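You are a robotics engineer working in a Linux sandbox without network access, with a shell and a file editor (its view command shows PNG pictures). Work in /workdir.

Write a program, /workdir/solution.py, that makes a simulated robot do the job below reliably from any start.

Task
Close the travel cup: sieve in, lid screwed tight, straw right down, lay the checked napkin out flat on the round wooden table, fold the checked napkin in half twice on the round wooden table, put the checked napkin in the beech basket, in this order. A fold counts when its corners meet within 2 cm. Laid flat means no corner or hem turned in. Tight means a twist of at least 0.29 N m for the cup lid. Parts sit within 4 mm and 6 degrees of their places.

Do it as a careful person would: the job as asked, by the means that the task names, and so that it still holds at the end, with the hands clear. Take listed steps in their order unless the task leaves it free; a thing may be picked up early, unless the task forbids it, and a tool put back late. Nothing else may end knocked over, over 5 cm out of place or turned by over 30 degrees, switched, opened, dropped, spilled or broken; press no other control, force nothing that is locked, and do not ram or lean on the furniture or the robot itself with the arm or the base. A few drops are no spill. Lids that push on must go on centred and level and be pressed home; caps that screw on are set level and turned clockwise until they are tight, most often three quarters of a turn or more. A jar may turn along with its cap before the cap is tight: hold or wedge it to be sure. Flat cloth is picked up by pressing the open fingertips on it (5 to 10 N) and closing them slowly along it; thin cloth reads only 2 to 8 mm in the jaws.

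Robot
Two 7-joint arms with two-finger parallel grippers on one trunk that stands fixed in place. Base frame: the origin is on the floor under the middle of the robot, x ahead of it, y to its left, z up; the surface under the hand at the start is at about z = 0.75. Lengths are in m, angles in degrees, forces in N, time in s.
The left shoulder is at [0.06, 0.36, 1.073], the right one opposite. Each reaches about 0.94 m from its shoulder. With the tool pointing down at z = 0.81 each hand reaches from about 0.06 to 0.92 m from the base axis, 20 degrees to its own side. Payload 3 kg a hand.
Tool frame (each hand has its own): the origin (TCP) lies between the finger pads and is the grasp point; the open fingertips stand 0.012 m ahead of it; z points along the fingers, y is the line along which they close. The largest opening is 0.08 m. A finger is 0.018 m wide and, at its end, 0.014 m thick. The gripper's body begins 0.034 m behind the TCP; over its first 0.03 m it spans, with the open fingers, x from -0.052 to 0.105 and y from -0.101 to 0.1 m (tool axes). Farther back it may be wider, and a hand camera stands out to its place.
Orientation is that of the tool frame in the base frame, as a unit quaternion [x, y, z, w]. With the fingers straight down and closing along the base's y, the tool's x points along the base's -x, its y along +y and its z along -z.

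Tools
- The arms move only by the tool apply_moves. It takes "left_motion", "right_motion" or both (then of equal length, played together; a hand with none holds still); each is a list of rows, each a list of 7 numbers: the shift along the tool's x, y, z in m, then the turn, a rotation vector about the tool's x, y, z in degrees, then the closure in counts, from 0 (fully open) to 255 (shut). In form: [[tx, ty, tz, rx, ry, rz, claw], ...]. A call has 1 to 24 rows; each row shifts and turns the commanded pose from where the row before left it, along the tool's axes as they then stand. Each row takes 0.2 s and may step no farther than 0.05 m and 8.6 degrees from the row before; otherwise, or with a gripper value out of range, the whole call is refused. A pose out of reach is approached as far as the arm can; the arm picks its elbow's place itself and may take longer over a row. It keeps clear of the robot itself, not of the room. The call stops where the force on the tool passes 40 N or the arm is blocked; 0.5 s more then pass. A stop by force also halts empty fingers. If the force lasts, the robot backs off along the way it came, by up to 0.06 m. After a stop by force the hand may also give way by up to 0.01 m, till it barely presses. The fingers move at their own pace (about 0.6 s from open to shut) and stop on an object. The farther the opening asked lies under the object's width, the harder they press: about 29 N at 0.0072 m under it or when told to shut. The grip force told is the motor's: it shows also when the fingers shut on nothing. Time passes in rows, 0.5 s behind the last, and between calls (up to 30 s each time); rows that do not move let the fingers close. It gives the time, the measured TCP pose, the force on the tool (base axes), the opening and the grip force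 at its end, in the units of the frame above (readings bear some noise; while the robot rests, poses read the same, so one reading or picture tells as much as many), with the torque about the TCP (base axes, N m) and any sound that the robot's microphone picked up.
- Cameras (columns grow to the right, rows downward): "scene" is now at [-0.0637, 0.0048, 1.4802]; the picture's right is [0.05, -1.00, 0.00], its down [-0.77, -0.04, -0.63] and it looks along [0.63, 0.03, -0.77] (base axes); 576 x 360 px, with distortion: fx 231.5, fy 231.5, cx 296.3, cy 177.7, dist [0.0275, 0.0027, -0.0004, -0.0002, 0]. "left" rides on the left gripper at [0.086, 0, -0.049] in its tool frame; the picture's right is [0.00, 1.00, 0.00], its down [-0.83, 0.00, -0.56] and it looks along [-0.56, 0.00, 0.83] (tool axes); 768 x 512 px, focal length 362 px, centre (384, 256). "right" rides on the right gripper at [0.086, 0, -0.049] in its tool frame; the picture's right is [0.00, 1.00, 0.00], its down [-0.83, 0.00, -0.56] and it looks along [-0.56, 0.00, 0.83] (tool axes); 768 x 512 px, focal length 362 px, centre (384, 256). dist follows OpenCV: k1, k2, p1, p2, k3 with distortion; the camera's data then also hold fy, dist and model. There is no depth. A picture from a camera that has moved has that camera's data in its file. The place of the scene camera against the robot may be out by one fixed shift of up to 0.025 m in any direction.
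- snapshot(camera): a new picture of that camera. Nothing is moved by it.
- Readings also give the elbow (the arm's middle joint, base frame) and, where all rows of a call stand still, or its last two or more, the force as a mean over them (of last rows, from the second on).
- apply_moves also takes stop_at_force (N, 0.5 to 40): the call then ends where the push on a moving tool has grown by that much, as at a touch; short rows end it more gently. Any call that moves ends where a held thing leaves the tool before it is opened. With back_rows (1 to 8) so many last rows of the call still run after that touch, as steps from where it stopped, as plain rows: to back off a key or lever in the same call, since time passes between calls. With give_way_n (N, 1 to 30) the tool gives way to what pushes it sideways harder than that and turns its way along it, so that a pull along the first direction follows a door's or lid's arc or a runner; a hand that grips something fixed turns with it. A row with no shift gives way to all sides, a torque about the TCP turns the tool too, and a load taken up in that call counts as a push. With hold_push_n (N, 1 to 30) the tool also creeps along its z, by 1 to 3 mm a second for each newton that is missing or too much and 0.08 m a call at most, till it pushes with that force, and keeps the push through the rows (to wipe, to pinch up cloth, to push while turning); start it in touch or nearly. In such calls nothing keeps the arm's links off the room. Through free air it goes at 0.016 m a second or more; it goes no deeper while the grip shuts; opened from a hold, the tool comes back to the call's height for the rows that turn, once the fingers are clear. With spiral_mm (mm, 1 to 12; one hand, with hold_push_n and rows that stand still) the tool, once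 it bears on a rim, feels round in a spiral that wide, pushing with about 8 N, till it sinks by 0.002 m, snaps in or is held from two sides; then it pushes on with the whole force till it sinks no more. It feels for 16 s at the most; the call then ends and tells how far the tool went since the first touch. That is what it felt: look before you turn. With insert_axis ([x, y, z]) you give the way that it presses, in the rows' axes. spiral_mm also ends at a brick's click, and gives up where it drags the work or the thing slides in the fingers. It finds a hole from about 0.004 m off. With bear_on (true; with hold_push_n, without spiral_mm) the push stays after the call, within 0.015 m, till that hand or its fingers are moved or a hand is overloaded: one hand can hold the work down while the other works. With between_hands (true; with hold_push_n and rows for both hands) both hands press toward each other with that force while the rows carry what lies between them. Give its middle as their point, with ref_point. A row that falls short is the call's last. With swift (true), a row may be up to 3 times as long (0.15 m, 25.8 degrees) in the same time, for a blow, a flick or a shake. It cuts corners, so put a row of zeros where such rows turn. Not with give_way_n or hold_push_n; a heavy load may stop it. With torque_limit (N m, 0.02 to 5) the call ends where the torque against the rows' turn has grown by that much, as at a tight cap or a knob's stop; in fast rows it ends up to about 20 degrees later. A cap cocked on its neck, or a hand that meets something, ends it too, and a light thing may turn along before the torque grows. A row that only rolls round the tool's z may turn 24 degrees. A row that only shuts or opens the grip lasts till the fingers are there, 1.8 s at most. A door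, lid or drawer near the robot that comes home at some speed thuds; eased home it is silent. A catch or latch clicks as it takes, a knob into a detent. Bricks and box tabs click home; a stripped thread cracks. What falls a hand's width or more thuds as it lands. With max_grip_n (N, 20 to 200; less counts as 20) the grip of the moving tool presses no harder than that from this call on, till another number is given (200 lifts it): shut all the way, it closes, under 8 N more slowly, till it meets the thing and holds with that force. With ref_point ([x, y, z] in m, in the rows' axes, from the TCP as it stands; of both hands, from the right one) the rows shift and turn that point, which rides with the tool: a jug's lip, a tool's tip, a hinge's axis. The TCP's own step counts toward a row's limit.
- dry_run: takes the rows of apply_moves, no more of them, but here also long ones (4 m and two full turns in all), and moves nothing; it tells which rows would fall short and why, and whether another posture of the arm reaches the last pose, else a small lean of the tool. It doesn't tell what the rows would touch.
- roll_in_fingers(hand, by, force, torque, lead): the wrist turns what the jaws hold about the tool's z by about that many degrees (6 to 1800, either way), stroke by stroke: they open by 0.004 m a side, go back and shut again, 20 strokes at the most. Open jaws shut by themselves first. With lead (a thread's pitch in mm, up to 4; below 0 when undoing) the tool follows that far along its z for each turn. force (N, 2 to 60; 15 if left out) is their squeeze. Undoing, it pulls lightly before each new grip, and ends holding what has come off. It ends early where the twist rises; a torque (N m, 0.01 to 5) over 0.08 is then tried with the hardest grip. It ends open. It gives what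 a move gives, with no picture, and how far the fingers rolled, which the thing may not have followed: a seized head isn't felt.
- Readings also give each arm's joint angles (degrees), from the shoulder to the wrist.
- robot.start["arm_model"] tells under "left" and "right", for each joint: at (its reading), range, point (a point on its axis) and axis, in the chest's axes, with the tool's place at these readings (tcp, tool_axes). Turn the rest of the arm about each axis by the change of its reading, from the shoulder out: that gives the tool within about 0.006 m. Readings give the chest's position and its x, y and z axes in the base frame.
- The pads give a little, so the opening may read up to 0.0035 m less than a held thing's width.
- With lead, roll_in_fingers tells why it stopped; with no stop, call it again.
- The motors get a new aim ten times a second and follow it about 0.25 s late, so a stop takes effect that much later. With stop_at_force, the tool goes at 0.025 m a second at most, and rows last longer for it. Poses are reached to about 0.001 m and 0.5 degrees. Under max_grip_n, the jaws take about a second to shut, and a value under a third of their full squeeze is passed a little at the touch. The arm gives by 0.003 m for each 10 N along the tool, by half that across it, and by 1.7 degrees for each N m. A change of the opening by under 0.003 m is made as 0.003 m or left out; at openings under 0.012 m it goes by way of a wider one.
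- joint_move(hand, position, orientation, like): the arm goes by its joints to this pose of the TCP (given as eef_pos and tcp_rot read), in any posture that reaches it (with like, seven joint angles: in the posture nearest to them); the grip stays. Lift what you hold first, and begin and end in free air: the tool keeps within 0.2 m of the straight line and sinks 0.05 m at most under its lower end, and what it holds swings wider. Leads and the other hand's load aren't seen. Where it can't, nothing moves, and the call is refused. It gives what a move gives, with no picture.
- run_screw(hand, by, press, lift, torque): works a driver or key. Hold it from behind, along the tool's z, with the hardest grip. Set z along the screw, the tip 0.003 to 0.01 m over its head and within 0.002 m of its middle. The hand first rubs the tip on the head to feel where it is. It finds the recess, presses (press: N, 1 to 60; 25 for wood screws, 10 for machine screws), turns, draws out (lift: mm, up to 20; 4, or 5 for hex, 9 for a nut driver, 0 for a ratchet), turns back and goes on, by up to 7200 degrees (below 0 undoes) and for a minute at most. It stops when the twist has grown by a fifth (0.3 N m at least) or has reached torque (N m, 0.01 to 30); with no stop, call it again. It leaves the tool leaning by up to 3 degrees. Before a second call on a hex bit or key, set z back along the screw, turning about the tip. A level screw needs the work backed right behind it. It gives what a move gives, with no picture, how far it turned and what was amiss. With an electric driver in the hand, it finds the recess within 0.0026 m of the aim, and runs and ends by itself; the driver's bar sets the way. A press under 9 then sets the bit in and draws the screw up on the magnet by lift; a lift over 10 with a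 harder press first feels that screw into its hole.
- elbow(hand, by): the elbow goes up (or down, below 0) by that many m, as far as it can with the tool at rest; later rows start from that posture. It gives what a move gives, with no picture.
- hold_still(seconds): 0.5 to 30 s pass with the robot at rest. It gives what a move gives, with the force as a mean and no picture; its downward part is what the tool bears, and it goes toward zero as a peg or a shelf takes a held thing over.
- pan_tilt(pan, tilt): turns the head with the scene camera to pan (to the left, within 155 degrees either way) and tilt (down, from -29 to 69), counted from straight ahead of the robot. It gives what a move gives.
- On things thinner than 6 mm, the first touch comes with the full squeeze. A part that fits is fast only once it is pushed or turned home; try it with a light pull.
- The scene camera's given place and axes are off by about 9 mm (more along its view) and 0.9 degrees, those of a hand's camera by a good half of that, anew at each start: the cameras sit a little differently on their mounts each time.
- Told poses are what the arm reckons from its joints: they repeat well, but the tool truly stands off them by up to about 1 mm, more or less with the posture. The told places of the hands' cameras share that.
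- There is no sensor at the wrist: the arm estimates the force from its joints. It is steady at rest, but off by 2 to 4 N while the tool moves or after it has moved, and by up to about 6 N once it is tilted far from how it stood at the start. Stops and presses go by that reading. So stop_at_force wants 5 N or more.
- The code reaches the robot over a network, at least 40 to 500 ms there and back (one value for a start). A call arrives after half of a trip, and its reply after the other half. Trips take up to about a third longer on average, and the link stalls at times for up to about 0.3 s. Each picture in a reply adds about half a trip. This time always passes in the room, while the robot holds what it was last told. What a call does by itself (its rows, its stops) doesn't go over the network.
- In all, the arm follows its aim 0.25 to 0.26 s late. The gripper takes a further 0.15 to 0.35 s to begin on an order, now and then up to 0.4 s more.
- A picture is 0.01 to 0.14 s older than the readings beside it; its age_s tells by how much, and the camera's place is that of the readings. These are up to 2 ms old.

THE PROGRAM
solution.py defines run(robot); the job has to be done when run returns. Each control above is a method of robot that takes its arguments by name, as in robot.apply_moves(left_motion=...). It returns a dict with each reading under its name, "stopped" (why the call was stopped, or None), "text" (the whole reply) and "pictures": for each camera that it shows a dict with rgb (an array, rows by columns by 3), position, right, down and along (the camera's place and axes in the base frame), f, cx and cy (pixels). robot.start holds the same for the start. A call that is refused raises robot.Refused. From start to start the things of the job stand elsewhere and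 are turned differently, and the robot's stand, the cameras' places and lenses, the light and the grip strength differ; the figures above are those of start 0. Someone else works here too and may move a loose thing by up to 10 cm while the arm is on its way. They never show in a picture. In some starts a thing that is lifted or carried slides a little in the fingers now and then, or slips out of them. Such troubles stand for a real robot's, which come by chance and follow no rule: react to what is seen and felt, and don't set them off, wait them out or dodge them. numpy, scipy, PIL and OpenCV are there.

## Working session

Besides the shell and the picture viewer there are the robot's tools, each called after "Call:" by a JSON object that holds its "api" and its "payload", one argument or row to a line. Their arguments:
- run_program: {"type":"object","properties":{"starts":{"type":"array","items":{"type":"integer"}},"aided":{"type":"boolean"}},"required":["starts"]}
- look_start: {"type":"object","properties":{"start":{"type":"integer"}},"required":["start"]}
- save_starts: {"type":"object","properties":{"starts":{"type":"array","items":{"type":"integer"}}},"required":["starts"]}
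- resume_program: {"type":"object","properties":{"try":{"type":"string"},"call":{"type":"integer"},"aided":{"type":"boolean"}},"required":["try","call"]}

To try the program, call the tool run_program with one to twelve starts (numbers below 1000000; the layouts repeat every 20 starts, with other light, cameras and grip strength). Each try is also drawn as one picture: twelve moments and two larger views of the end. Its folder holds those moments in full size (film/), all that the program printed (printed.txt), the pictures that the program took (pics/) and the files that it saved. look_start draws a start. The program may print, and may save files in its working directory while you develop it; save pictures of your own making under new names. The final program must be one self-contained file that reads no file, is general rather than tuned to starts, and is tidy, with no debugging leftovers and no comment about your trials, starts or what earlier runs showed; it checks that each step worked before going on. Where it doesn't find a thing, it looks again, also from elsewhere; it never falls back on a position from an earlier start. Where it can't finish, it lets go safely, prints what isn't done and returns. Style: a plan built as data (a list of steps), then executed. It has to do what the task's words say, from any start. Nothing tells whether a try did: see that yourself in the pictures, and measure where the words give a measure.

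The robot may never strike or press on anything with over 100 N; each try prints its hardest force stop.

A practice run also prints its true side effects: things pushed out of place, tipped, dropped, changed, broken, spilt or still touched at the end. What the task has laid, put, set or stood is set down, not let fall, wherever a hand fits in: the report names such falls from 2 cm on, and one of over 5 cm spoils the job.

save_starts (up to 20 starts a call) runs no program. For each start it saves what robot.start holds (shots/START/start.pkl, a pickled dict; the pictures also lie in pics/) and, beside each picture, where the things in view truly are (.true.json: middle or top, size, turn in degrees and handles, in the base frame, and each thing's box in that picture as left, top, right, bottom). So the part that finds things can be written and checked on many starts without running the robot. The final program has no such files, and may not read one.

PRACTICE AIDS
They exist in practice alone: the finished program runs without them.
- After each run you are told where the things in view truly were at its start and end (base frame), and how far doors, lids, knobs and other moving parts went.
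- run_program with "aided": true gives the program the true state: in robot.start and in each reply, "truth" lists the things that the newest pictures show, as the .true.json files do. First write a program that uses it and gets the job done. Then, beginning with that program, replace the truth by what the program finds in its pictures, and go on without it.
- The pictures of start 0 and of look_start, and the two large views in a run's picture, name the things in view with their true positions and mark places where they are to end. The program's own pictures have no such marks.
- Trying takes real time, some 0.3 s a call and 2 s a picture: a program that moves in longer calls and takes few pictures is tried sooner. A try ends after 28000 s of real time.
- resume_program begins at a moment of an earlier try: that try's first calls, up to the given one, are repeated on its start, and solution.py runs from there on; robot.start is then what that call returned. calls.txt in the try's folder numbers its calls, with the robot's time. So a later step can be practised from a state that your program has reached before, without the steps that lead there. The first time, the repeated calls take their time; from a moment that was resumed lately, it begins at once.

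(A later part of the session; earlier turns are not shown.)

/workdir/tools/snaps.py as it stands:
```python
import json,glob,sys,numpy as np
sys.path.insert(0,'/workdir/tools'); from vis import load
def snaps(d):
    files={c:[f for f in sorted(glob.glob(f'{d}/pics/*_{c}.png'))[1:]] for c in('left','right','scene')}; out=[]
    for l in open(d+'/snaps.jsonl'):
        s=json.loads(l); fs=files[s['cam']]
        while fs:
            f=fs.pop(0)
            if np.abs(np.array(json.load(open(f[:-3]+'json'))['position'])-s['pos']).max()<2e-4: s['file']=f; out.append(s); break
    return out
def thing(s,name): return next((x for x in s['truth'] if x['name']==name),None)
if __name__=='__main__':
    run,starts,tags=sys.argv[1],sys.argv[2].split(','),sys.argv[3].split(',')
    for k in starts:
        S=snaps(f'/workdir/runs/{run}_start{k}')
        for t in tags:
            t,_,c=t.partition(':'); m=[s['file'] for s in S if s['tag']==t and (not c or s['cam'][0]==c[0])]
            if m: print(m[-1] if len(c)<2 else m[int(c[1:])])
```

```bash
cd /workdir; cut -c1-260 runs/037_start3/log.txt | grep -v "^CALL" | head -70
```

```text
SAY 3
STEP find the things 0
#1 PIC scene first_glance<survey<_run_code cup[611,-141,814] sieve[708,-143,773] straw[711,-56,849] lid[611,-54,774]
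#2 t3 travel<survey<_run_code l[419,300,1080] F[0,1,0] T0.11 w0.08 g0 q[20,-34,-10,150,-6,64,-56] 
#3 t7 travel<calibrated_views<survey r[579,-181,1036] F[1,0,0] T0.06 w0.08 g0 q[5,2,14,121,-1,57,80] 
#4 PIC right calibrated_views<survey<_run_code cup[611,-141,814] sieve[708,-143,773] straw[711,-56,849] lid[611,-54,774]
#5 t11 travel<calibrated_views<survey r[539,-146,1022] F[1,-2,-2] T-0.07 w0.08 g0 q[10,-7,15,138,-4,33,18] 
#6 PIC right calibrated_views<survey<_run_code cup[611,-141,814] sieve[708,-143,773] straw[711,-56,849] lid[611,-54,774]
#7 t14 travel<calibrated_views<survey r[643,-194,1074] F[1,-1,1] T-0.08 w0.08 g0 q[7,24,11,83,-5,94,-1] 
#8 PIC right calibrated_views<survey<_run_code cup[611,-141,814] sieve[708,-143,773] straw[711,-56,849] lid[611,-54,774]
#9 t19 travel<calibrated_views<survey r[629,-165,1046] F[1,0,1] T0.02 w0.08 g0 q[0,11,20,109,-4,61,-68] 
#10 PIC right calibrated_views<survey<_run_code cup[611,-141,814] sieve[708,-143,773] straw[711,-56,849] lid[611,-54,774]
#11 t23 travel<calibrated_views<survey r[676,-232,1035] F[1,0,0] T-0.07 w0.08 g0 q[-11,23,25,94,-5,74,-150] 
#12 PIC right calibrated_views<survey<_run_code cup[611,-141,814] sieve[708,-143,773] straw[711,-56,849] lid[611,-54,774]
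#13 t27 travel<calibrated_views<survey r[545,-444,1033] F[1,-2,0] T-0.04 w0.08 g0 q[-23,-7,13,132,2,54,-131] 
#14 PIC right calibrated_views<survey<_run_code cup[611,-141,814] sieve[708,-143,773] straw[711,-56,849] lid[611,-54,774]
#15 t32 travel<calibrated_views<survey r[642,-481,1088] F[0,0,0] T0.02 w0.08 g0 q[-16,24,7,80,-6,100,-8] 
#16 PIC right calibrated_views<survey<_run_code cup[611,-141,814] sieve[708,-143,773] straw[711,-56,849] lid[611,-54,774]
#17 t39 travel<survey<_run_code r[500,-550,1079] F[0,0,1] T-0.01 w0.08 g0 q[-24,-12,1,131,0,61,-44] 
#18 t43 travel<calibrated_views<survey l[590,-123,1056] F[0,0,0] T-0.05 w0.08 g0 q[36,32,10,75,-5,73,35] 
#19 PIC left calibrated_views<survey<_run_code cup[611,-141,814] sieve[708,-143,773] straw[711,-56,849] lid[611,-54,774]
#20 t47 travel<calibrated_views<survey l[554,-24,1002] F[0,1,-1] T0.13 w0.08 g0 q[17,10,20,126,11,21,-27] 
#21 PIC left calibrated_views<survey<_run_code cup[611,-141,814] sieve[708,-143,773] straw[711,-56,849] lid[611,-54,774]
#22 t50 travel<calibrated_views<survey l[628,-52,1037] F[0,0,0] T0.14 w0.08 g0 q[17,27,21,90,-2,59,-54] 
#23 PIC left calibrated_views<survey<_run_code cup[611,-141,814] sieve[708,-143,773] straw[711,-56,849] lid[611,-54,774]
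#24 t53 travel<calibrated_views<survey l[705,-21,1078] F[0,1,0] T0.06 w0.08 g0 q[13,45,26,54,-3,84,-93] 
#25 PIC left calibrated_views<survey<_run_code cup[611,-141,814] sieve[708,-143,773] straw[711,-56,849] lid[611,-54,774]
#26 t57 travel<calibrated_views<survey l[680,-54,1052] F[0,0,0] T0.05 w0.08 g0 q[17,47,29,55,-17,86,-130] 
#27 PIC left calibrated_views<survey<_run_code cup[611,-141,814] sieve[708,-143,773] straw[711,-56,849] lid[611,-54,774]
#28 t64 travel<survey<_run_code l[420,300,1080] F[2,1,-1] T-0.01 w0.08 g0 q[-8,-34,16,149,10,64,-69] 
SAY undone 0 t 64
STEP lay the napkin out flat 28
#29 t69 travel<look<flatten r[605,-367,1089] F[1,0,-1] T0.04 w0.08 g0 q[-15,15,17,94,-3,95,2] 
#30 PIC right look<flatten<_run_code [[650,-320,752],[642,-410,751],[563,-534,751],[457,-339,752]] 0.32 0.801
#31 t72 travel<land<slide r[463,-362,834] F[0,0,2] T0.09 w0.012 g0 q[-16,6,15,156,-5,18,-13] 
#32 t74 land<slide<draw_out r[464,-363,765] F[0,0,1] T0.05 w0.012 g0 q[-10,20,6,152,-16,8,-4] 
#33 t76 land<slide<draw_out r[464,-363,764] F[0,-1,8] T0.07 w0.012 g0 q[-9,20,5,152,-16,7,-4] 
#34 t79 slide<draw_out<flatten r[437,-256,763] F[1,-4,8] T0.02 w0.0122 g1 q[8,20,4,155,-15,6,11] 
#35 t81 slide<draw_out<flatten r[436,-256,820] F[1,-1,0] T0.01 w0.012 g0 q[1,8,13,158,-7,15,5] 
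#36 t84 travel<look<flatten r[606,-366,1089] F[0,-1,0] T-0.07 w0.08 g0 q[-7,15,7,94,-1,96,1] 
#37 PIC right look<flatten<_run_code [[649,-324,751],[647,-406,751],[498,-531,764],[430,-233,752]] 0.43 0.802
#38 t88 travel<flatten<_run_code r[529,-566,999] F[1,2,0] T0.1 w0.08 g0 q[-22,12,1,112,-8,79,-68] 
#39 t92 travel<land<take_up l[436,-250,835] F[1,-1,-2] T-0.06 w0.039 g0 q[34,51,31,86,-33,51,-43] 
#40 t94 land<take_up<scoop l[436,-250,766] F[1,2,-1] T0.05 w0.039 g0 q[36,58,28,83,-35,46,-42] 
#41 t96 land<take_up<scoop l[437,-250,763] F[-2,5,8] T-0.11 w0.0393 g1 q[36,58,28,82,-35,46,-43] 
#42 t99 take_up<scoop<take_corner l[452,-260,764] F[0,0,12] T0.07 w0.0021 g21 q[37,61,28,77,-35,48,-44] 
#43 t100 take_up<scoop<take_corner l[452,-258,774] F[0,-1,0] T0.01 w0.0021 g36 q[36,61,29,76,-33,52,-46] 
#44 t103 travel<flatten<_run_code r[517,-515,972] F[2,-1,0] T-0.07 w0.08 g0 q[-17,1,4,132,-21,58,-50] 
#45 PIC right flatten<_run_code<_run_module_as_main [[648,-325,756],[647,-406,751],[497,-532,763],[456,-250,761]] 0.41 0.803
#46 t108 travel<land<take_up r[498,-509,833] F[1,0,0] T0.1 w0.0401 g0 q[-29,13,9,145,0,22,-161] 
#47 t110 land<take_up<scoop r[499,-510,764] F[0,0,2] T0.15 w0.0401 g0 q[-27,25,7,142,-4,12,-158] 
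#48 t112 land<take_up<scoop r[499,-510,763] F[-3,1,9] T0.11 w0.0399 g0 q[-26,25,6,142,-5,12,-157] 
#49 t114 take_up<scoop<take_corner r[510,-497,763] F[-2,-2,13] T0.08 w0.011 g18 q[-25,26,7,141,-4,12,-156] 
#50 t116 take_up<scoop<take_corner r[510,-496,776] F[0,-1,-2] T-0.02 w0.0021 g34 q[-23,23,5,141,-6,16,-154] 
#51 t120 tent<drape<flatten l[487,-226,1120] F[0,1,-2] T0.2 w0.0021 g35 q[35,38,30,61,-18,86,-29] r[488,-506,1120] F[-1,-2,-1] T0.03 w0.0021 g34 q[-14,-18,-5,131,-2,67,-108] 
#52 t122 drape<flatten<_run_code l[487,-214,1120] F[1,-3,0] T0.14 w0.0021 g36 q[33,35,30,66,-17,83,-29] r[488,-518,1119] F[1,1,0] T-0.03 w0.0021 g35 q[-14,-18,-6,130,-2,67,-108] stopped in row 1 (left hand): the force on the tool changed by as much as was aske
#53 t125 tent<drape<flatten l[717,-217,1085] F[-1,0,-2] T0.02 w0.0021 g35 q[30,56,25,44,-24,53,-42] r[718,-517,1084] F[0,-1,0] T-0.1 w0.0021 g35 q[-11,23,-3,86,1,72,-104] 
#54 t127 drape<flatten<_run_code l[717,-217,1085] F[-1,0,-2] T0.03 w0.0021 g35 q[30,56,25,44,-24,53,-42] r[718,-517,1084] F[0,-1,0] T-0.13 w0.0021 g35 q[-11,23,-3,86,1,72,-104] 
#55 t132 tent<drape<flatten l[405,-216,786] F[2,-1,-2] T-0.02 w0.0021 g35 q[37,48,24,96,-27,42,-15] r[404,-517,785] F[2,1,1] T0.09 w0.0021 g34 q[-20,14,-3,158,5,8,-118] 
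#56 t135 drape<flatten<_run_code l[380,-215,810] F[1,0,-2] T0.07 w0.06 g0 q[38,43,26,100,-27,42,-13] r[380,-517,809] F[0,-1,-1] T-0.14 w0.06 g0 q[-20,6,-5,163,3,10,-118] 
#57 t136 lift_off<drape<flatten l[351,-187,950] F[0,-1,-1] T0.19 w0.06 g0 q[31,24,34,110,-17,51,-17] r[351,-544,949] F[1,-1,0] T0.03 w0.06 g0 q[-24,-25,-10,164,-6,40,-118] 
#58 t139 travel<keep_left_clear<look l[398,44,1000] F[1,0,0] T-0.01 w0.08 g0 q[14,-10,29,140,7,49,-52] 
#59 t144 travel<look<flatten r[605,-367,1090] F[0,-2,1] T-0.14 w0.08 g0 q[-14,15,15,94,-3,96,2] 
#60 PIC right look<flatten<_run_code [[704,-212,751],[682,-541,751],[357,-524,753],[375,-202,751]] 0.96 0.761
#61 t146 travel<look<flatten r[586,-370,1141] F[0,1,0] T-0.09 w0.08 g0 q[-14,10,14,92,-2,101,1] 
#62 PIC right look<flatten<_run_code [[704,-212,751],[682,-541,751],[357,-524,753],[375,-202,751]] 0.96 0.761
#63 t150 travel<land<slide r[665,-376,835] F[1,-1,1] T0.12 w0.08 g0 q[-13,30,12,115,-10,36,5] 
#64 t151 land<slide<flatten r[664,-377,766] F[-1,-1,1] T0.05 w0.08 g0 q[-12,39,10,113,-12,30,7] 
#65 t153 land<slide<flatten r[665,-377,763] F[-1,0,7] T0.06 w0.08 g0 q[-11,39,9,113,-12,29,7] 
#66 t154 slide<flatten<_run_code r[686,-368,763] F[-3,-2,8] T0.08 w0.08 g0 q[-11,42,10,108,-13,31,5] 
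```

```bash
cd /workdir; for k in 0 1 2 3 4 5 6 8 9 10 14 15; do echo "== $k"; awk '/STEP fold the napkin twice/{f=1} f' runs/037_start$k/log.txt | grep -E "PIC|take_up" | sed -E 's/q\[[^]]*\]//g; s/<_run_code//g' | cut -c1-175; done | head -230
```

```text
== 0
#97 PIC right look<fold_twice [[713,-400,751],[381,-413,752],[384,-431,758],[715,-391,751]] 0.51 0.767
#99 PIC right look<fold_twice [[713,-400,751],[381,-413,752],[384,-431,758],[715,-391,751]] 0.51 0.767
#102 t215 travel<land<take_up r[416,-416,834] F[-1,-1,1] T0.18 w0.0798 g0  
#103 t218 travel<land<take_up l[391,-272,835] F[0,1,1] T0.07 w0.0796 g0  
#104 t220 land<take_up<scoop l[391,-272,768] F[0,0,1] T-0.12 w0.0796 g0  r[417,-416,766] F[-1,-1,0] T0.18 w0.0798 g0  
#105 t221 land<take_up<scoop l[392,-272,763] F[-1,4,9] T-0.2 w0.0796 g0  r[417,-416,764] F[0,-3,6] T0.28 w0.0798 g0  
#106 t226 take_up<scoop<fold_twice l[427,-272,764] F[-5,0,22] T0.26 w0.0126 g17  r[454,-410,764] F[-5,1,22] T0.01 w0.0062 g17  
#107 t227 take_up<scoop<fold_twice l[429,-268,771] F[1,1,0] T0.0 w0.0117 g29  r[454,-412,776] F[0,-1,-2] T-0.06 w0.0028 g30  
#110 PIC left fold_twice<_run_module_as_main [[618,-407,751],[518,-389,782],[520,-404,799],[623,-397,752]] 0.27 0.813
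#111 PIC right fold_twice<_run_module_as_main [[618,-407,751],[518,-389,782],[520,-404,799],[623,-397,752]] 0.27 0.813
#116 PIC left both<sp<lay_flap [[616,-414,751],[546,-386,754],[569,-398,770],[622,-406,751]] 0.26 0.783
#117 PIC right both<sp<lay_flap [[616,-414,751],[546,-386,754],[569,-398,770],[622,-406,751]] 0.26 0.783
#123 PIC left both<sp<lay_flap [[619,-419,751],[631,-392,758],[589,-408,753],[625,-411,751]] 0.26 0.77
#124 PIC right both<sp<lay_flap [[619,-419,751],[631,-392,758],[589,-408,753],[625,-411,751]] 0.26 0.77
#130 PIC right look<packet<is_folded_twice [[619,-419,751],[631,-392,758],[589,-408,753],[625,-411,751]] 0.26 0.77
#132 PIC right find_basket<stow [[619,-419,751],[631,-392,758],[589,-408,753],[625,-411,751]] 0.26 0.77
#134 PIC right look<packet<stow [[619,-419,751],[631,-392,758],[589,-408,753],[625,-411,751]] 0.26 0.77
#136 PIC right look<packet<stow [[619,-419,751],[631,-392,758],[589,-408,753],[625,-411,751]] 0.26 0.77
#137 t279 travel<land<take_up r[602,-386,834] F[0,-1,-1] T0.13 w0.0738 g0  
#138 t281 land<take_up<scoop r[603,-387,768] F[1,-1,1] T0.05 w0.0738 g0  
#139 t282 land<take_up<scoop r[603,-387,764] F[-3,-2,7] T-0.08 w0.0736 g0  
#140 t286 take_up<scoop<stow r[584,-359,764] F[1,-5,23] T0.02 w0.0032 g29  
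#141 t287 take_up<scoop<stow r[580,-358,774] F[0,0,-1] T-0.13 w0.0032 g28  
#142 PIC right cg<take_up<scoop [[574,-364,772],[589,-350,801],[582,-361,808],[582,-358,762]] 0.22 0.808
#146 PIC right cg<lay_in_basket<stow [[687,-706,784],[700,-691,813],[693,-702,820],[694,-699,774]] 0.22 0.82
#149 PIC right look<packet<sm [[718,-745,772],[738,-733,772],[716,-745,774],[716,-735,755]] 0.26 0.781
#156 PIC right look<packet<is_folded_twice [[720,-748,758],[739,-735,762],[717,-749,760],[726,-744,756]] 0.26 0.775
== 1
#95 PIC right look<fold_twice [[705,-437,751],[374,-450,751],[365,-444,751],[698,-432,751]] 0.5 0.767
#97 PIC right look<fold_twice [[705,-437,751],[374,-450,751],[365,-444,751],[698,-432,751]] 0.5 0.767
#100 t222 travel<land<take_up r[391,-433,836] F[1,0,1] T-0.03 w0.0799 g0  
#101 t225 travel<land<take_up l[380,-294,836] F[-2,-1,1] T-0.07 w0.0799 g0  
#102 t228 land<take_up<scoop l[379,-294,768] F[0,0,0] T-0.04 w0.0799 g0  r[391,-434,767] F[0,1,2] T0.06 w0.0799 g0  
#103 t229 land<take_up<scoop l[379,-294,764] F[-1,5,9] T-0.19 w0.0799 g0  r[391,-433,764] F[1,2,3] T0.06 w0.0799 g0  
#104 t233 take_up<scoop<fold_twice l[416,-297,765] F[-5,2,21] T-0.17 w0.0061 g21  r[428,-431,764] F[-3,3,22] T0.06 w0.009 g18  
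#105 t235 take_up<scoop<fold_twice l[416,-294,771] F[-1,0,0] T-0.21 w0.0036 g30  r[428,-432,777] F[1,3,1] T-0.11 w0.0029 g30  
#107 PIC left fold_twice<_run_module_as_main [[651,-431,751],[548,-443,796],[548,-435,792],[647,-426,751]] 0.28 0.812
#108 PIC right fold_twice<_run_module_as_main [[651,-431,751],[548,-443,796],[548,-435,792],[647,-426,751]] 0.28 0.812
#113 PIC left both<sp<lay_flap [[653,-428,751],[589,-432,765],[584,-424,759],[648,-424,751]] 0.26 0.774
#114 PIC right both<sp<lay_flap [[653,-428,751],[589,-432,765],[584,-424,759],[648,-424,751]] 0.26 0.774
#123 PIC right sp<lay_flap<fold_twice [[660,-417,751],[639,-416,768],[588,-418,759],[655,-414,751]] 0.27 0.77
#130 PIC right sp<lay_flap<fold_twice [[658,-418,751],[643,-417,762],[634,-415,768],[652,-416,751]] 0.27 0.772
#135 PIC right look<packet<is_folded_twice [[658,-418,751],[643,-417,762],[634,-415,768],[652,-416,751]] 0.27 0.772
#137 PIC right look<packet<is_folded_twice [[658,-418,751],[643,-417,762],[634,-415,768],[652,-416,751]] 0.27 0.772
#139 PIC right find_basket<stow [[658,-418,751],[643,-417,762],[634,-415,768],[652,-416,751]] 0.27 0.772
#141 PIC right look<packet<stow [[658,-418,751],[643,-417,762],[634,-415,768],[652,-416,751]] 0.27 0.772
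#143 PIC right look<packet<stow [[658,-418,751],[643,-417,762],[634,-415,768],[652,-416,751]] 0.27 0.772
#144 t312 travel<land<take_up r[629,-395,835] F[1,1,1] T0.15 w0.0763 g0  
#145 t314 land<take_up<scoop r[629,-395,768] F[1,1,1] T0.17 w0.0763 g0  
#146 t315 land<take_up<scoop r[629,-395,764] F[-2,0,8] T0.04 w0.076 g0  
#147 t320 take_up<scoop<stow r[604,-374,763] F[1,-3,22] T0.08 w0.0036 g18  
#148 t322 take_up<scoop<stow r[600,-373,773] F[1,1,0] T0.05 w0.0032 g30  
#149 PIC right cg<take_up<scoop [[601,-373,774],[600,-375,800],[584,-368,795],[598,-377,760]] 0.22 0.8
#153 PIC right cg<lay_in_basket<stow [[692,-698,786],[691,-699,812],[676,-690,807],[689,-701,772]] 0.22 0.812
#156 PIC right look<packet<sm [[732,-738,763],[726,-743,778],[721,-742,782],[707,-721,756]] 0.26 0.782
#163 PIC right look<packet<is_folded_twice [[734,-743,756],[730,-747,764],[727,-747,767],[704,-719,755]] 0.26 0.77
== 2
#95 PIC right look<fold_twice [[713,-403,751],[383,-426,751],[374,-423,751],[706,-397,751]] 0.51 0.765
#97 PIC right look<fold_twice [[713,-403,751],[383,-426,751],[374,-423,751],[706,-397,751]] 0.51 0.765
#100 t216 travel<land<take_up r[394,-414,834] F[1,-1,0] T-0.23 w0.08 g0  
#101 t219 travel<land<take_up l[385,-264,834] F[1,3,0] T-0.09 w0.0797 g0  
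#102 t221 land<take_up<scoop l[385,-264,767] F[0,1,1] T-0.04 w0.0797 g0  r[394,-414,766] F[2,-1,0] T-0.11 w0.08 g0  
#103 t223 land<take_up<scoop l[385,-264,763] F[-2,4,8] T-0.07 w0.08 g0  r[394,-414,763] F[1,-2,7] T-0.1 w0.08 g0  
#104 t225 take_up<scoop<fold_twice l[403,-267,763] F[0,0,4] T-0.12 w0.0288 g1  r[416,-413,764] F[0,2,3] T-0.3 w0.0251 g1  stopped in row 12 (right hand): the force on the tool
#105 t227 take_up<scoop<fold_twice l[413,-271,763] F[-4,3,28] T0.0 w0.005 g21  r[425,-411,764] F[-7,-1,28] T-0.1 w0.0127 g18  
#106 t228 take_up<scoop<fold_twice l[414,-267,770] F[2,2,0] T-0.1 w0.0022 g36  r[425,-412,776] F[2,0,0] T-0.21 w0.0028 g27  
#109 PIC left fold_twice<_run_module_as_main [[612,-416,751],[522,-408,787],[522,-408,791],[607,-411,751]] 0.27 0.815
#110 PIC right fold_twice<_run_module_as_main [[612,-416,751],[522,-408,787],[522,-408,791],[607,-411,751]] 0.27 0.815
#115 PIC left both<sp<lay_flap [[613,-413,751],[554,-420,762],[550,-413,755],[607,-408,751]] 0.26 0.77
#116 PIC right both<sp<lay_flap [[613,-413,751],[554,-420,762],[550,-413,755],[607,-408,751]] 0.26 0.77
#122 PIC left both<sp<lay_flap [[625,-414,751],[613,-415,763],[588,-412,766],[619,-409,751]] 0.26 0.774
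#123 PIC right both<sp<lay_flap [[625,-414,751],[613,-415,763],[588,-412,766],[619,-409,751]] 0.26 0.774
#129 PIC right look<packet<is_folded_twice [[625,-414,751],[613,-415,763],[588,-412,766],[619,-409,751]] 0.26 0.774
#131 PIC right look<packet<is_folded_twice [[625,-414,751],[613,-415,763],[588,-412,766],[619,-409,751]] 0.26 0.774
#133 PIC right find_basket<stow [[625,-414,751],[613,-415,763],[588,-412,766],[619,-409,751]] 0.26 0.774
#135 PIC right look<packet<stow [[625,-414,751],[613,-415,763],[588,-412,766],[619,-409,751]] 0.26 0.774
#137 PIC right look<packet<stow [[625,-414,751],[613,-415,763],[588,-412,766],[619,-409,751]] 0.26 0.774
#138 t281 travel<land<take_up r[600,-390,836] F[1,-1,0] T-0.12 w0.0738 g0  
#139 t283 land<take_up<scoop r[600,-389,770] F[1,0,0] T-0.03 w0.0738 g0  
#140 t284 land<take_up<scoop r[600,-390,764] F[-3,1,8] T-0.12 w0.0732 g0  
#141 t288 take_up<scoop<stow r[580,-368,764] F[1,-4,22] T0.09 w0.0031 g35  
#142 t289 take_up<scoop<stow r[575,-367,773] F[0,0,0] T-0.02 w0.0031 g35  
#143 PIC right cg<take_up<scoop [[579,-363,783],[573,-385,801],[548,-365,770],[575,-367,761]] 0.22 0.801
#147 PIC right cg<lay_in_basket<stow [[696,-695,796],[689,-716,813],[665,-695,782],[692,-699,773]] 0.23 0.813
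#150 PIC right look<packet<sm [[725,-742,758],[715,-754,767],[692,-734,784],[707,-721,755]] 0.27 0.784
#157 PIC right look<packet<is_folded_twice [[725,-745,756],[717,-755,764],[701,-745,782],[708,-723,755]] 0.27 0.782
== 3
#99 PIC right look<fold_twice [[714,-403,751],[384,-425,751],[378,-422,751],[707,-398,751]] 0.51 0.764
#101 PIC right look<fold_twice [[714,-403,751],[384,-425,751],[378,-422,751],[707,-398,751]] 0.51 0.764
#104 t251 travel<land<take_up r[409,-410,835] F[0,0,2] T0.04 w0.08 g0  
#105 t255 travel<land<take_up l[388,-270,836] F[0,0,-2] T0.08 w0.08 g0  
#106 t257 land<take_up<scoop l[388,-269,768] F[0,1,-1] T0.13 w0.08 g0  r[410,-410,767] F[0,-1,2] T0.15 w0.08 g0  
#107 t258 land<take_up<scoop l[388,-270,763] F[-2,2,8] T0.0 w0.08 g0  r[409,-410,764] F[0,-3,6] T0.08 w0.08 g0  
#108 t263 take_up<scoop<fold_twice l[423,-272,764] F[-7,0,22] T0.01 w0.0067 g19  r[446,-406,764] F[-4,-2,21] T-0.11 w0.0034 g35  
#109 t264 take_up<scoop<fold_twice l[425,-267,770] F[-1,-1,-1] T-0.14 w0.0036 g9  r[446,-407,777] F[0,-1,0] T-0.07 w0.0032 g35  
#112 PIC left fold_twice<_run_module_as_main [[609,-429,751],[515,-417,790],[515,-413,789],[605,-423,751]] 0.27 0.814
#113 PIC right fold_twice<_run_module_as_main [[609,-429,751],[515,-417,790],[515,-413,789],[605,-423,751]] 0.27 0.814
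#118 PIC left both<sp<lay_flap [[614,-429,751],[560,-431,776],[550,-419,786],[609,-424,751]] 0.27 0.786
#119 PIC right both<sp<lay_flap [[614,-429,751],[560,-431,776],[550,-419,786],[609,-424,751]] 0.27 0.786
#128 PIC right sp<lay_flap<fold_twice [[613,-426,751],[611,-426,753],[600,-424,767],[608,-421,751]] 0.26 0.77
#135 PIC right sp<lay_flap<fold_twice [[610,-427,751],[608,-428,752],[604,-425,753],[606,-422,751]] 0.26 0.763
#140 PIC right look<packet<is_folded_twice [[610,-427,751],[608,-428,752],[604,-425,753],[606,-422,751]] 0.26 0.763
#142 PIC right look<packet<is_folded_twice [[610,-427,751],[608,-428,752],[604,-425,753],[606,-422,751]] 0.26 0.763
#144 PIC right find_basket<stow [[610,-427,751],[608,-428,752],[604,-425,753],[606,-422,751]] 0.26 0.763
#146 PIC right look<packet<stow [[610,-427,751],[608,-428,752],[604,-425,753],[606,-422,751]] 0.26 0.763
#148 PIC right look<packet<stow [[610,-427,751],[608,-428,752],[604,-425,753],[606,-422,751]] 0.26 0.763
#149 t352 travel<land<take_up r[584,-402,836] F[1,-1,1] T0.11 w0.0737 g0  
#150 t354 land<take_up<scoop r[584,-402,768] F[-1,0,0] T0.07 w0.0737 g0  
#151 t355 land<take_up<scoop r[584,-402,765] F[-1,2,7] T0.05 w0.0735 g0  
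#152 t360 take_up<scoop<stow r[562,-379,764] F[1,-2,29] T-0.07 w0.0042 g21  
#153 t362 take_up<scoop<stow r[557,-378,773] F[1,-2,-3] T-0.02 w0.003 g35  
#154 PIC right cg<take_up<scoop [[557,-379,760],[555,-380,762],[548,-403,794],[573,-378,751]] 0.23 0.797
#158 PIC right cg<lay_in_basket<stow [[692,-699,771],[690,-700,772],[678,-722,805],[709,-700,762]] 0.23 0.808
#161 PIC right look<packet<sm [[728,-730,756],[710,-715,760],[711,-744,769],[722,-715,756]] 0.26 0.782
#168 PIC right look<packet<is_folded_twice [[728,-736,756],[704,-720,760],[717,-751,756],[723,-717,756]] 0.26 0.776
== 4
#125 PIC right look<fold_twice [[704,-438,751],[374,-449,751],[365,-446,751],[697,-432,751]] 0.5 0.765
#127 PIC right look<fold_twice [[704,-438,751],[374,-449,751],[365,-446,751],[697,-432,751]] 0.5 0.765
#130 t312 travel<land<take_up r[400,-433,835] F[0,0,0] T0.13 w0.0798 g0  
#131 t315 travel<land<take_up l[395,-296,835] F[-1,0,0] T-0.06 w0.0798 g0  
#132 t317 land<take_up<scoop l[395,-296,767] F[0,0,1] T0.2 w0.0798 g0  r[400,-433,766] F[-1,-1,-1] T0.06 w0.0798 g0  
#133 t318 land<take_up<scoop l[395,-296,763] F[0,2,9] T0.09 w0.0798 g0  r[400,-433,764] F[0,-2,7] T0.08 w0.0798 g0  
#134 t321 take_up<scoop<fold_twice l[404,-298,762] F[-1,2,4] T-0.12 w0.0409 g0  r[414,-432,763] F[-1,0,4] T0.06 w0.0409 g0  stopped in row 8 (right hand): the force on the too
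#135 t324 take_up<scoop<fold_twice l[422,-302,762] F[-9,1,27] T-0.06 w0.014 g17  r[430,-430,764] F[-8,-1,27] T-0.05 w0.0063 g20  
#136 t325 take_up<scoop<fold_twice l[422,-297,771] F[-1,-1,1] T-0.23 w0.0136 g16  r[430,-431,776] F[0,1,-1] T0.04 w0.0046 g16  
#138 PIC left fold_twice<_run_module_as_main [[626,-470,751],[541,-444,784],[541,-443,783],[623,-463,751]] 0.27 0.816
#139 PIC right fold_twice<_run_module_as_main [[626,-470,751],[541,-444,784],[541,-443,783],[623,-463,751]] 0.27 0.816
#144 PIC left both<sp<lay_flap [[633,-477,751],[567,-473,767],[561,-468,758],[630,-470,751]] 0.26 0.77
#145 PIC right both<sp<lay_flap [[633,-477,751],[567,-473,767],[561,-468,758],[630,-470,751]] 0.26 0.77
== 5
#106 PIC right look<fold_twice [[716,-371,751],[389,-369,751],[380,-365,751],[708,-365,751]] 0.49 0.765
#109 t230 travel<land<take_up r[401,-360,835] F[0,0,-1] T-0.13 w0.0796 g0  
#110 t233 travel<land<take_up l[413,-215,836] F[0,1,1] T-0.02 w0.0799 g0  
#111 t234 land<take_up<scoop l[412,-214,768] F[-1,0,1] T0.07 w0.0799 g0  r[402,-359,767] F[0,0,-1] T0.09 w0.0796 g0  
#112 t236 land<take_up<scoop l[413,-214,763] F[-1,2,8] T0.04 w0.0799 g0  r[402,-359,763] F[-1,-2,10] T0.1 w0.0796 g0  
#113 t240 take_up<scoop<fold_twice l[452,-218,763] F[-1,-4,20] T-0.02 w0.0095 g0  r[440,-358,763] F[-2,-1,23] T0.04 w0.0061 g14  
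#114 t242 take_up<scoop<fold_twice l[450,-214,772] F[0,0,-2] T0.04 w0.0034 g17  r[439,-359,776] F[0,1,1] T0.03 w0.0027 g30  
#117 PIC left fold_twice<_run_module_as_main [[556,-362,751],[456,-365,795],[455,-359,795],[549,-358,751]] 0.26 0.818
#118 PIC right fold_twice<_run_module_as_main [[556,-362,751],[456,-365,795],[455,-359,795],[549,-358,751]] 0.26 0.818
#123 PIC left both<sp<lay_flap [[550,-366,751],[497,-356,762],[486,-349,769],[543,-362,751]] 0.26 0.769
#124 PIC right both<sp<lay_flap [[550,-366,751],[496,-356,762],[486,-349,769],[543,-362,751]] 0.26 0.769
#130 PIC left both<sp<lay_flap [[549,-368,751],[521,-347,770],[492,-349,772],[542,-364,751]] 0.27 0.781
#131 PIC right both<sp<lay_flap [[549,-368,751],[521,-347,770],[492,-349,772],[542,-364,751]] 0.27 0.781
#137 PIC right look<packet<is_folded_twice [[549,-368,751],[521,-347,770],[492,-349,772],[542,-364,751]] 0.27 0.781
#139 PIC right look<packet<is_folded_twice [[549,-368,751],[521,-347,770],[492,-349,772],[542,-364,751]] 0.27 0.781
#141 PIC right find_basket<stow [[549,-368,751],[521,-347,770],[492,-349,772],[542,-364,751]] 0.27 0.781
#143 PIC right look<packet<stow [[549,-368,751],[521,-347,770],[492,-349,772],[542,-364,751]] 0.27 0.781
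#145 PIC right look<packet<stow [[549,-368,751],[521,-347,770],[492,-349,772],[542,-364,751]] 0.27 0.781
#146 t298 travel<land<take_up r[524,-341,835] F[0,0,1] T0.13 w0.0741 g0  
#147 t299 land<take_up<scoop r[525,-340,768] F[0,0,-1] T-0.02 w0.0741 g0  
#148 t300 land<take_up<scoop r[525,-340,765] F[-2,1,8] T0.2 w0.0738 g0  
#149 t304 take_up<scoop<stow r[504,-314,764] F[1,-2,19] T0.03 w0.0122 g17  
#150 t306 take_up<scoop<stow r[500,-314,774] F[1,0,0] T0.04 w0.0034 g38  
#151 PIC right cg<take_up<scoop [[500,-314,761],[492,-319,775],[471,-316,787],[501,-319,753]] 0.23 0.788
#155 PIC right cg<lay_in_basket<stow [[695,-699,771],[687,-704,785],[672,-699,799],[695,-703,762]] 0.23 0.799
#158 PIC right look<packet<sm [[710,-713,756],[697,-722,765],[675,-738,777],[697,-706,756]] 0.25 0.788
#165 PIC right look<packet<is_folded_twice [[726,-719,755],[706,-733,767],[677,-737,778],[703,-709,755]] 0.26 0.783
== 6
#97 PIC right look<fold_twice [[716,-399,751],[386,-423,751],[377,-418,751],[707,-394,751]] 0.51 0.765
#99 PIC right look<fold_twice [[716,-399,751],[386,-423,751],[377,-418,751],[707,-394,751]] 0.51 0.765
#102 t226 travel<land<take_up r[411,-408,834] F[0,0,-1] T0.09 w0.08 g0  
#103 t229 travel<land<take_up l[402,-266,835] F[0,-1,2] T0.02 w0.08 g0  
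#104 t230 land<take_up<scoop l[402,-267,767] F[0,2,0] T0.03 w0.08 g0  r[411,-408,766] F[-2,-1,-1] T-0.11 w0.08 g0  
#105 t232 land<take_up<scoop l[402,-267,764] F[-1,4,7] T-0.18 w0.08 g0  r[411,-409,764] F[-5,-4,7] T0.02 w0.08 g0  
#106 t237 take_up<scoop<fold_twice l[436,-268,763] F[-10,2,22] T0.02 w0.0135 g23  r[449,-405,764] F[-3,-2,21] T0.02 w0.0062 g18  
#107 t238 take_up<scoop<fold_twice l[439,-264,772] F[1,-2,1] T-0.06 w0.0124 g20  r[448,-405,776] F[0,0,-3] T0.11 w0.0049 g14  
#110 PIC left fold_twice<_run_module_as_main [[605,-439,751],[513,-412,784],[513,-408,783],[601,-432,751]] 0.27 0.816
#111 PIC right fold_twice<_run_module_as_main [[605,-439,751],[513,-412,784],[513,-408,784],[601,-432,751]] 0.27 0.816
#116 PIC left both<sp<lay_flap [[611,-446,751],[542,-440,760],[539,-434,758],[607,-438,751]] 0.27 0.77
#117 PIC right both<sp<lay_flap [[611,-446,751],[542,-440,760],[539,-434,758],[607,-438,751]] 0.27 0.77
#123 PIC left both<sp<lay_flap [[618,-445,751],[615,-443,759],[545,-432,763],[614,-437,751]] 0.27 0.769
#124 PIC right both<sp<lay_flap [[618,-445,751],[615,-443,759],[545,-432,763],[614,-437,751]] 0.27 0.769
#130 PIC right look<packet<is_folded_twice [[618,-445,751],[615,-443,759],[545,-432,763],[614,-437,751]] 0.27 0.769
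#132 PIC right look<packet<is_folded_twice [[618,-445,751],[615,-443,759],[545,-432,763],[614,-437,751]] 0.27 0.769
#134 PIC right find_basket<stow [[618,-445,751],[615,-443,759],[545,-432,763],[614,-437,751]] 0.27 0.769
#136 PIC right look<packet<stow [[618,-445,751],[615,-443,759],[545,-432,763],[614,-437,751]] 0.27 0.769
#138 PIC right look<packet<stow [[618,-445,751],[615,-443,759],[545,-432,763],[614,-437,751]] 0.27 0.769
#139 t296 travel<land<take_up r[595,-419,835] F[0,1,0] T-0.03 w0.076 g0  
#140 t297 land<take_up<scoop r[595,-418,768] F[0,-2,0] T0.0 w0.076 g0  
#141 t299 land<take_up<scoop r[594,-418,765] F[-5,1,8] T-0.12 w0.0735 g0  
#142 t303 take_up<scoop<stow r[575,-394,764] F[1,-6,23] T-0.03 w0.0034 g22  
#143 t304 take_up<scoop<stow r[570,-392,773] F[-1,-1,-2] T-0.04 w0.0032 g23  
#144 PIC right cg<take_up<scoop [[568,-395,774],[569,-409,797],[551,-386,788],[574,-390,762]] 0.23 0.797
#148 PIC right cg<lay_in_basket<stow [[691,-700,787],[692,-715,811],[673,-693,802],[696,-695,775]] 0.24 0.811
#151 PIC right look<packet<sm [[736,-732,763],[697,-724,790],[672,-730,786],[721,-720,755]] 0.27 0.79
#158 PIC right look<packet<is_folded_twice [[736,-736,756],[682,-726,787],[671,-734,783],[716,-717,755]] 0.27 0.787
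== 8
#95 PIC right look<fold_twice [[715,-403,751],[385,-425,751],[377,-421,751],[708,-397,751]] 0.51 0.766
#98 t240 travel<land<take_up r[411,-409,835] F[-1,-1,-1] T-0.01 w0.08 g0  
#99 t243 travel<land<take_up l[400,-270,835] F[0,-2,1] T0.12 w0.08 g0  
#100 t245 land<take_up<scoop l[400,-270,768] F[1,-3,2] T-0.03 w0.08 g0  r[410,-409,767] F[0,0,2] T-0.03 w0.08 g0  
#101 t246 land<take_up<scoop l[401,-270,762] F[2,-2,4] T0.1 w0.0798 g0  r[411,-409,763] F[0,0,3] T0.02 w0.0798 g0  
#102 t249 take_up<scoop<fold_twice l[417,-272,762] F[2,0,4] T0.01 w0.0297 g0  r[430,-408,764] F[-2,-3,3] T0.07 w0.0297 g0  stopped in row 11 (right hand): the force on the too
#103 t251 take_up<scoop<fold_twice l[429,-276,762] F[-5,-1,29] T-0.1 w0.0044 g22  r[441,-406,764] F[-7,-4,26] T-0.07 w0.0074 g12  
#104 t253 take_up<scoop<fold_twice l[429,-272,771] F[1,-2,0] T-0.04 w0.0035 g22  r[442,-407,777] F[-1,-1,-1] T-0.02 w0.0041 g22  
#107 PIC left fold_twice<_run_module_as_main [[604,-406,751],[515,-416,783],[515,-411,781],[599,-400,751]] 0.27 0.818
#108 PIC right fold_twice<_run_module_as_main [[604,-406,751],[515,-416,783],[515,-411,781],[599,-400,751]] 0.27 0.818
#113 PIC left both<sp<lay_flap [[607,-407,751],[547,-410,769],[539,-403,761],[602,-401,751]] 0.26 0.769
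#114 PIC right both<sp<lay_flap [[607,-407,751],[547,-410,769],[539,-403,761],[602,-401,751]] 0.26 0.769
#123 PIC right sp<lay_flap<fold_twice [[605,-405,751],[607,-406,752],[515,-383,756],[600,-399,751]] 0.25 0.775
#130 PIC right sp<lay_flap<fold_twice [[602,-407,751],[603,-408,752],[597,-398,761],[597,-401,751]] 0.27 0.765
#135 PIC right look<packet<is_folded_twice [[602,-407,751],[603,-408,752],[597,-398,761],[597,-401,751]] 0.27 0.765
#137 PIC right look<packet<is_folded_twice [[602,-407,751],[603,-408,752],[597,-398,761],[597,-401,751]] 0.27 0.765
#139 PIC right find_basket<stow [[602,-407,751],[603,-408,752],[597,-398,761],[597,-401,751]] 0.27 0.765
#141 PIC right look<packet<stow [[602,-407,751],[603,-408,752],[597,-398,761],[597,-401,751]] 0.27 0.765
#143 PIC right look<packet<stow [[602,-407,751],[603,-408,752],[597,-398,761],[597,-401,751]] 0.27 0.765
#144 t340 travel<land<take_up r[579,-383,835] F[-1,-1,0] T0.06 w0.0766 g0  
#145 t342 land<take_up<scoop r[578,-382,768] F[-2,-1,1] T0.01 w0.0766 g0  
#146 t344 land<take_up<scoop r[579,-383,765] F[-5,0,8] T-0.11 w0.0759 g0  
#147 t348 take_up<scoop<stow r[558,-360,764] F[3,-3,22] T-0.01 w0.0032 g22  
#148 t349 take_up<scoop<stow r[552,-358,774] F[0,0,0] T0.06 w0.0032 g22  
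#149 PIC right cg<take_up<scoop [[552,-359,767],[548,-364,778],[530,-367,794],[553,-359,761]] 0.22 0.797
#153 PIC right cg<lay_in_basket<stow [[692,-699,780],[688,-703,790],[670,-707,806],[693,-699,773]] 0.23 0.81
#156 PIC right look<packet<sm [[726,-729,760],[730,-738,760],[718,-740,782],[713,-720,755]] 0.26 0.782
#163 PIC right look<packet<is_folded_twice [[728,-732,756],[732,-742,756],[729,-742,763],[708,-717,755]] 0.26 0.773
== 9
#97 PIC right look<fold_twice [[706,-419,751],[375,-430,751],[367,-427,751],[700,-412,751]] 0.5 0.766
#99 PIC right look<fold_twice [[706,-419,751],[375,-430,751],[367,-427,751],[700,-412,751]] 0.5 0.766
#102 t243 travel<land<take_up r[385,-418,834] F[0,-2,1] T0.22 w0.0799 g0  
#103 t247 travel<land<take_up l[395,-276,835] F[-2,0,2] T0.11 w0.0795 g0  
#104 t249 land<take_up<scoop l[395,-276,768] F[-2,1,-1] T0.03 w0.0795 g0  r[385,-417,767] F[1,-1,0] T0.2 w0.0799 g0  
#105 t250 land<take_up<scoop l[395,-276,763] F[-2,4,9] T-0.11 w0.0795 g0  r[385,-417,763] F[1,-3,6] T0.27 w0.0799 g0  
#106 t255 take_up<scoop<fold_twice l[434,-278,763] F[-1,-1,22] T-0.02 w0.0048 g7  r[423,-415,762] F[-6,-1,20] T-0.01 w0.0148 g18  
#107 t257 take_up<scoop<fold_twice l[433,-274,772] F[-2,0,0] T-0.07 w0.003 g36  r[422,-416,776] F[0,0,-1] T-0.1 w0.0126 g36  
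#110 PIC left fold_twice<_run_module_as_main [[612,-406,751],[509,-426,785],[488,-420,770],[608,-400,751]] 0.27 0.817
#111 PIC right fold_twice<_run_module_as_main [[612,-406,751],[509,-426,785],[488,-421,770],[608,-400,751]] 0.27 0.817
#116 PIC left both<sp<lay_flap [[614,-406,751],[548,-405,762],[534,-402,770],[609,-400,751]] 0.27 0.77
#117 PIC right both<sp<lay_flap [[614,-406,751],[548,-405,762],[534,-402,770],[609,-400,751]] 0.27 0.77
#126 PIC right sp<lay_flap<fold_twice [[612,-403,751],[545,-403,763],[534,-401,770],[608,-398,751]] 0.27 0.77
```

```bash
cd /workdir; python3 tmp/crop1.py 037 3 0:is_folded_twice@0 1:is_folded_twice@0 2:is_folded_twice@0 3:is_folded_twice@0 8:is_folded_twice@0 14:is_folded_twice@0 5:is_folded_twice@0 6:is_folded_twice@0 9:is_folded_twice@0
```

```text
(no output)
```

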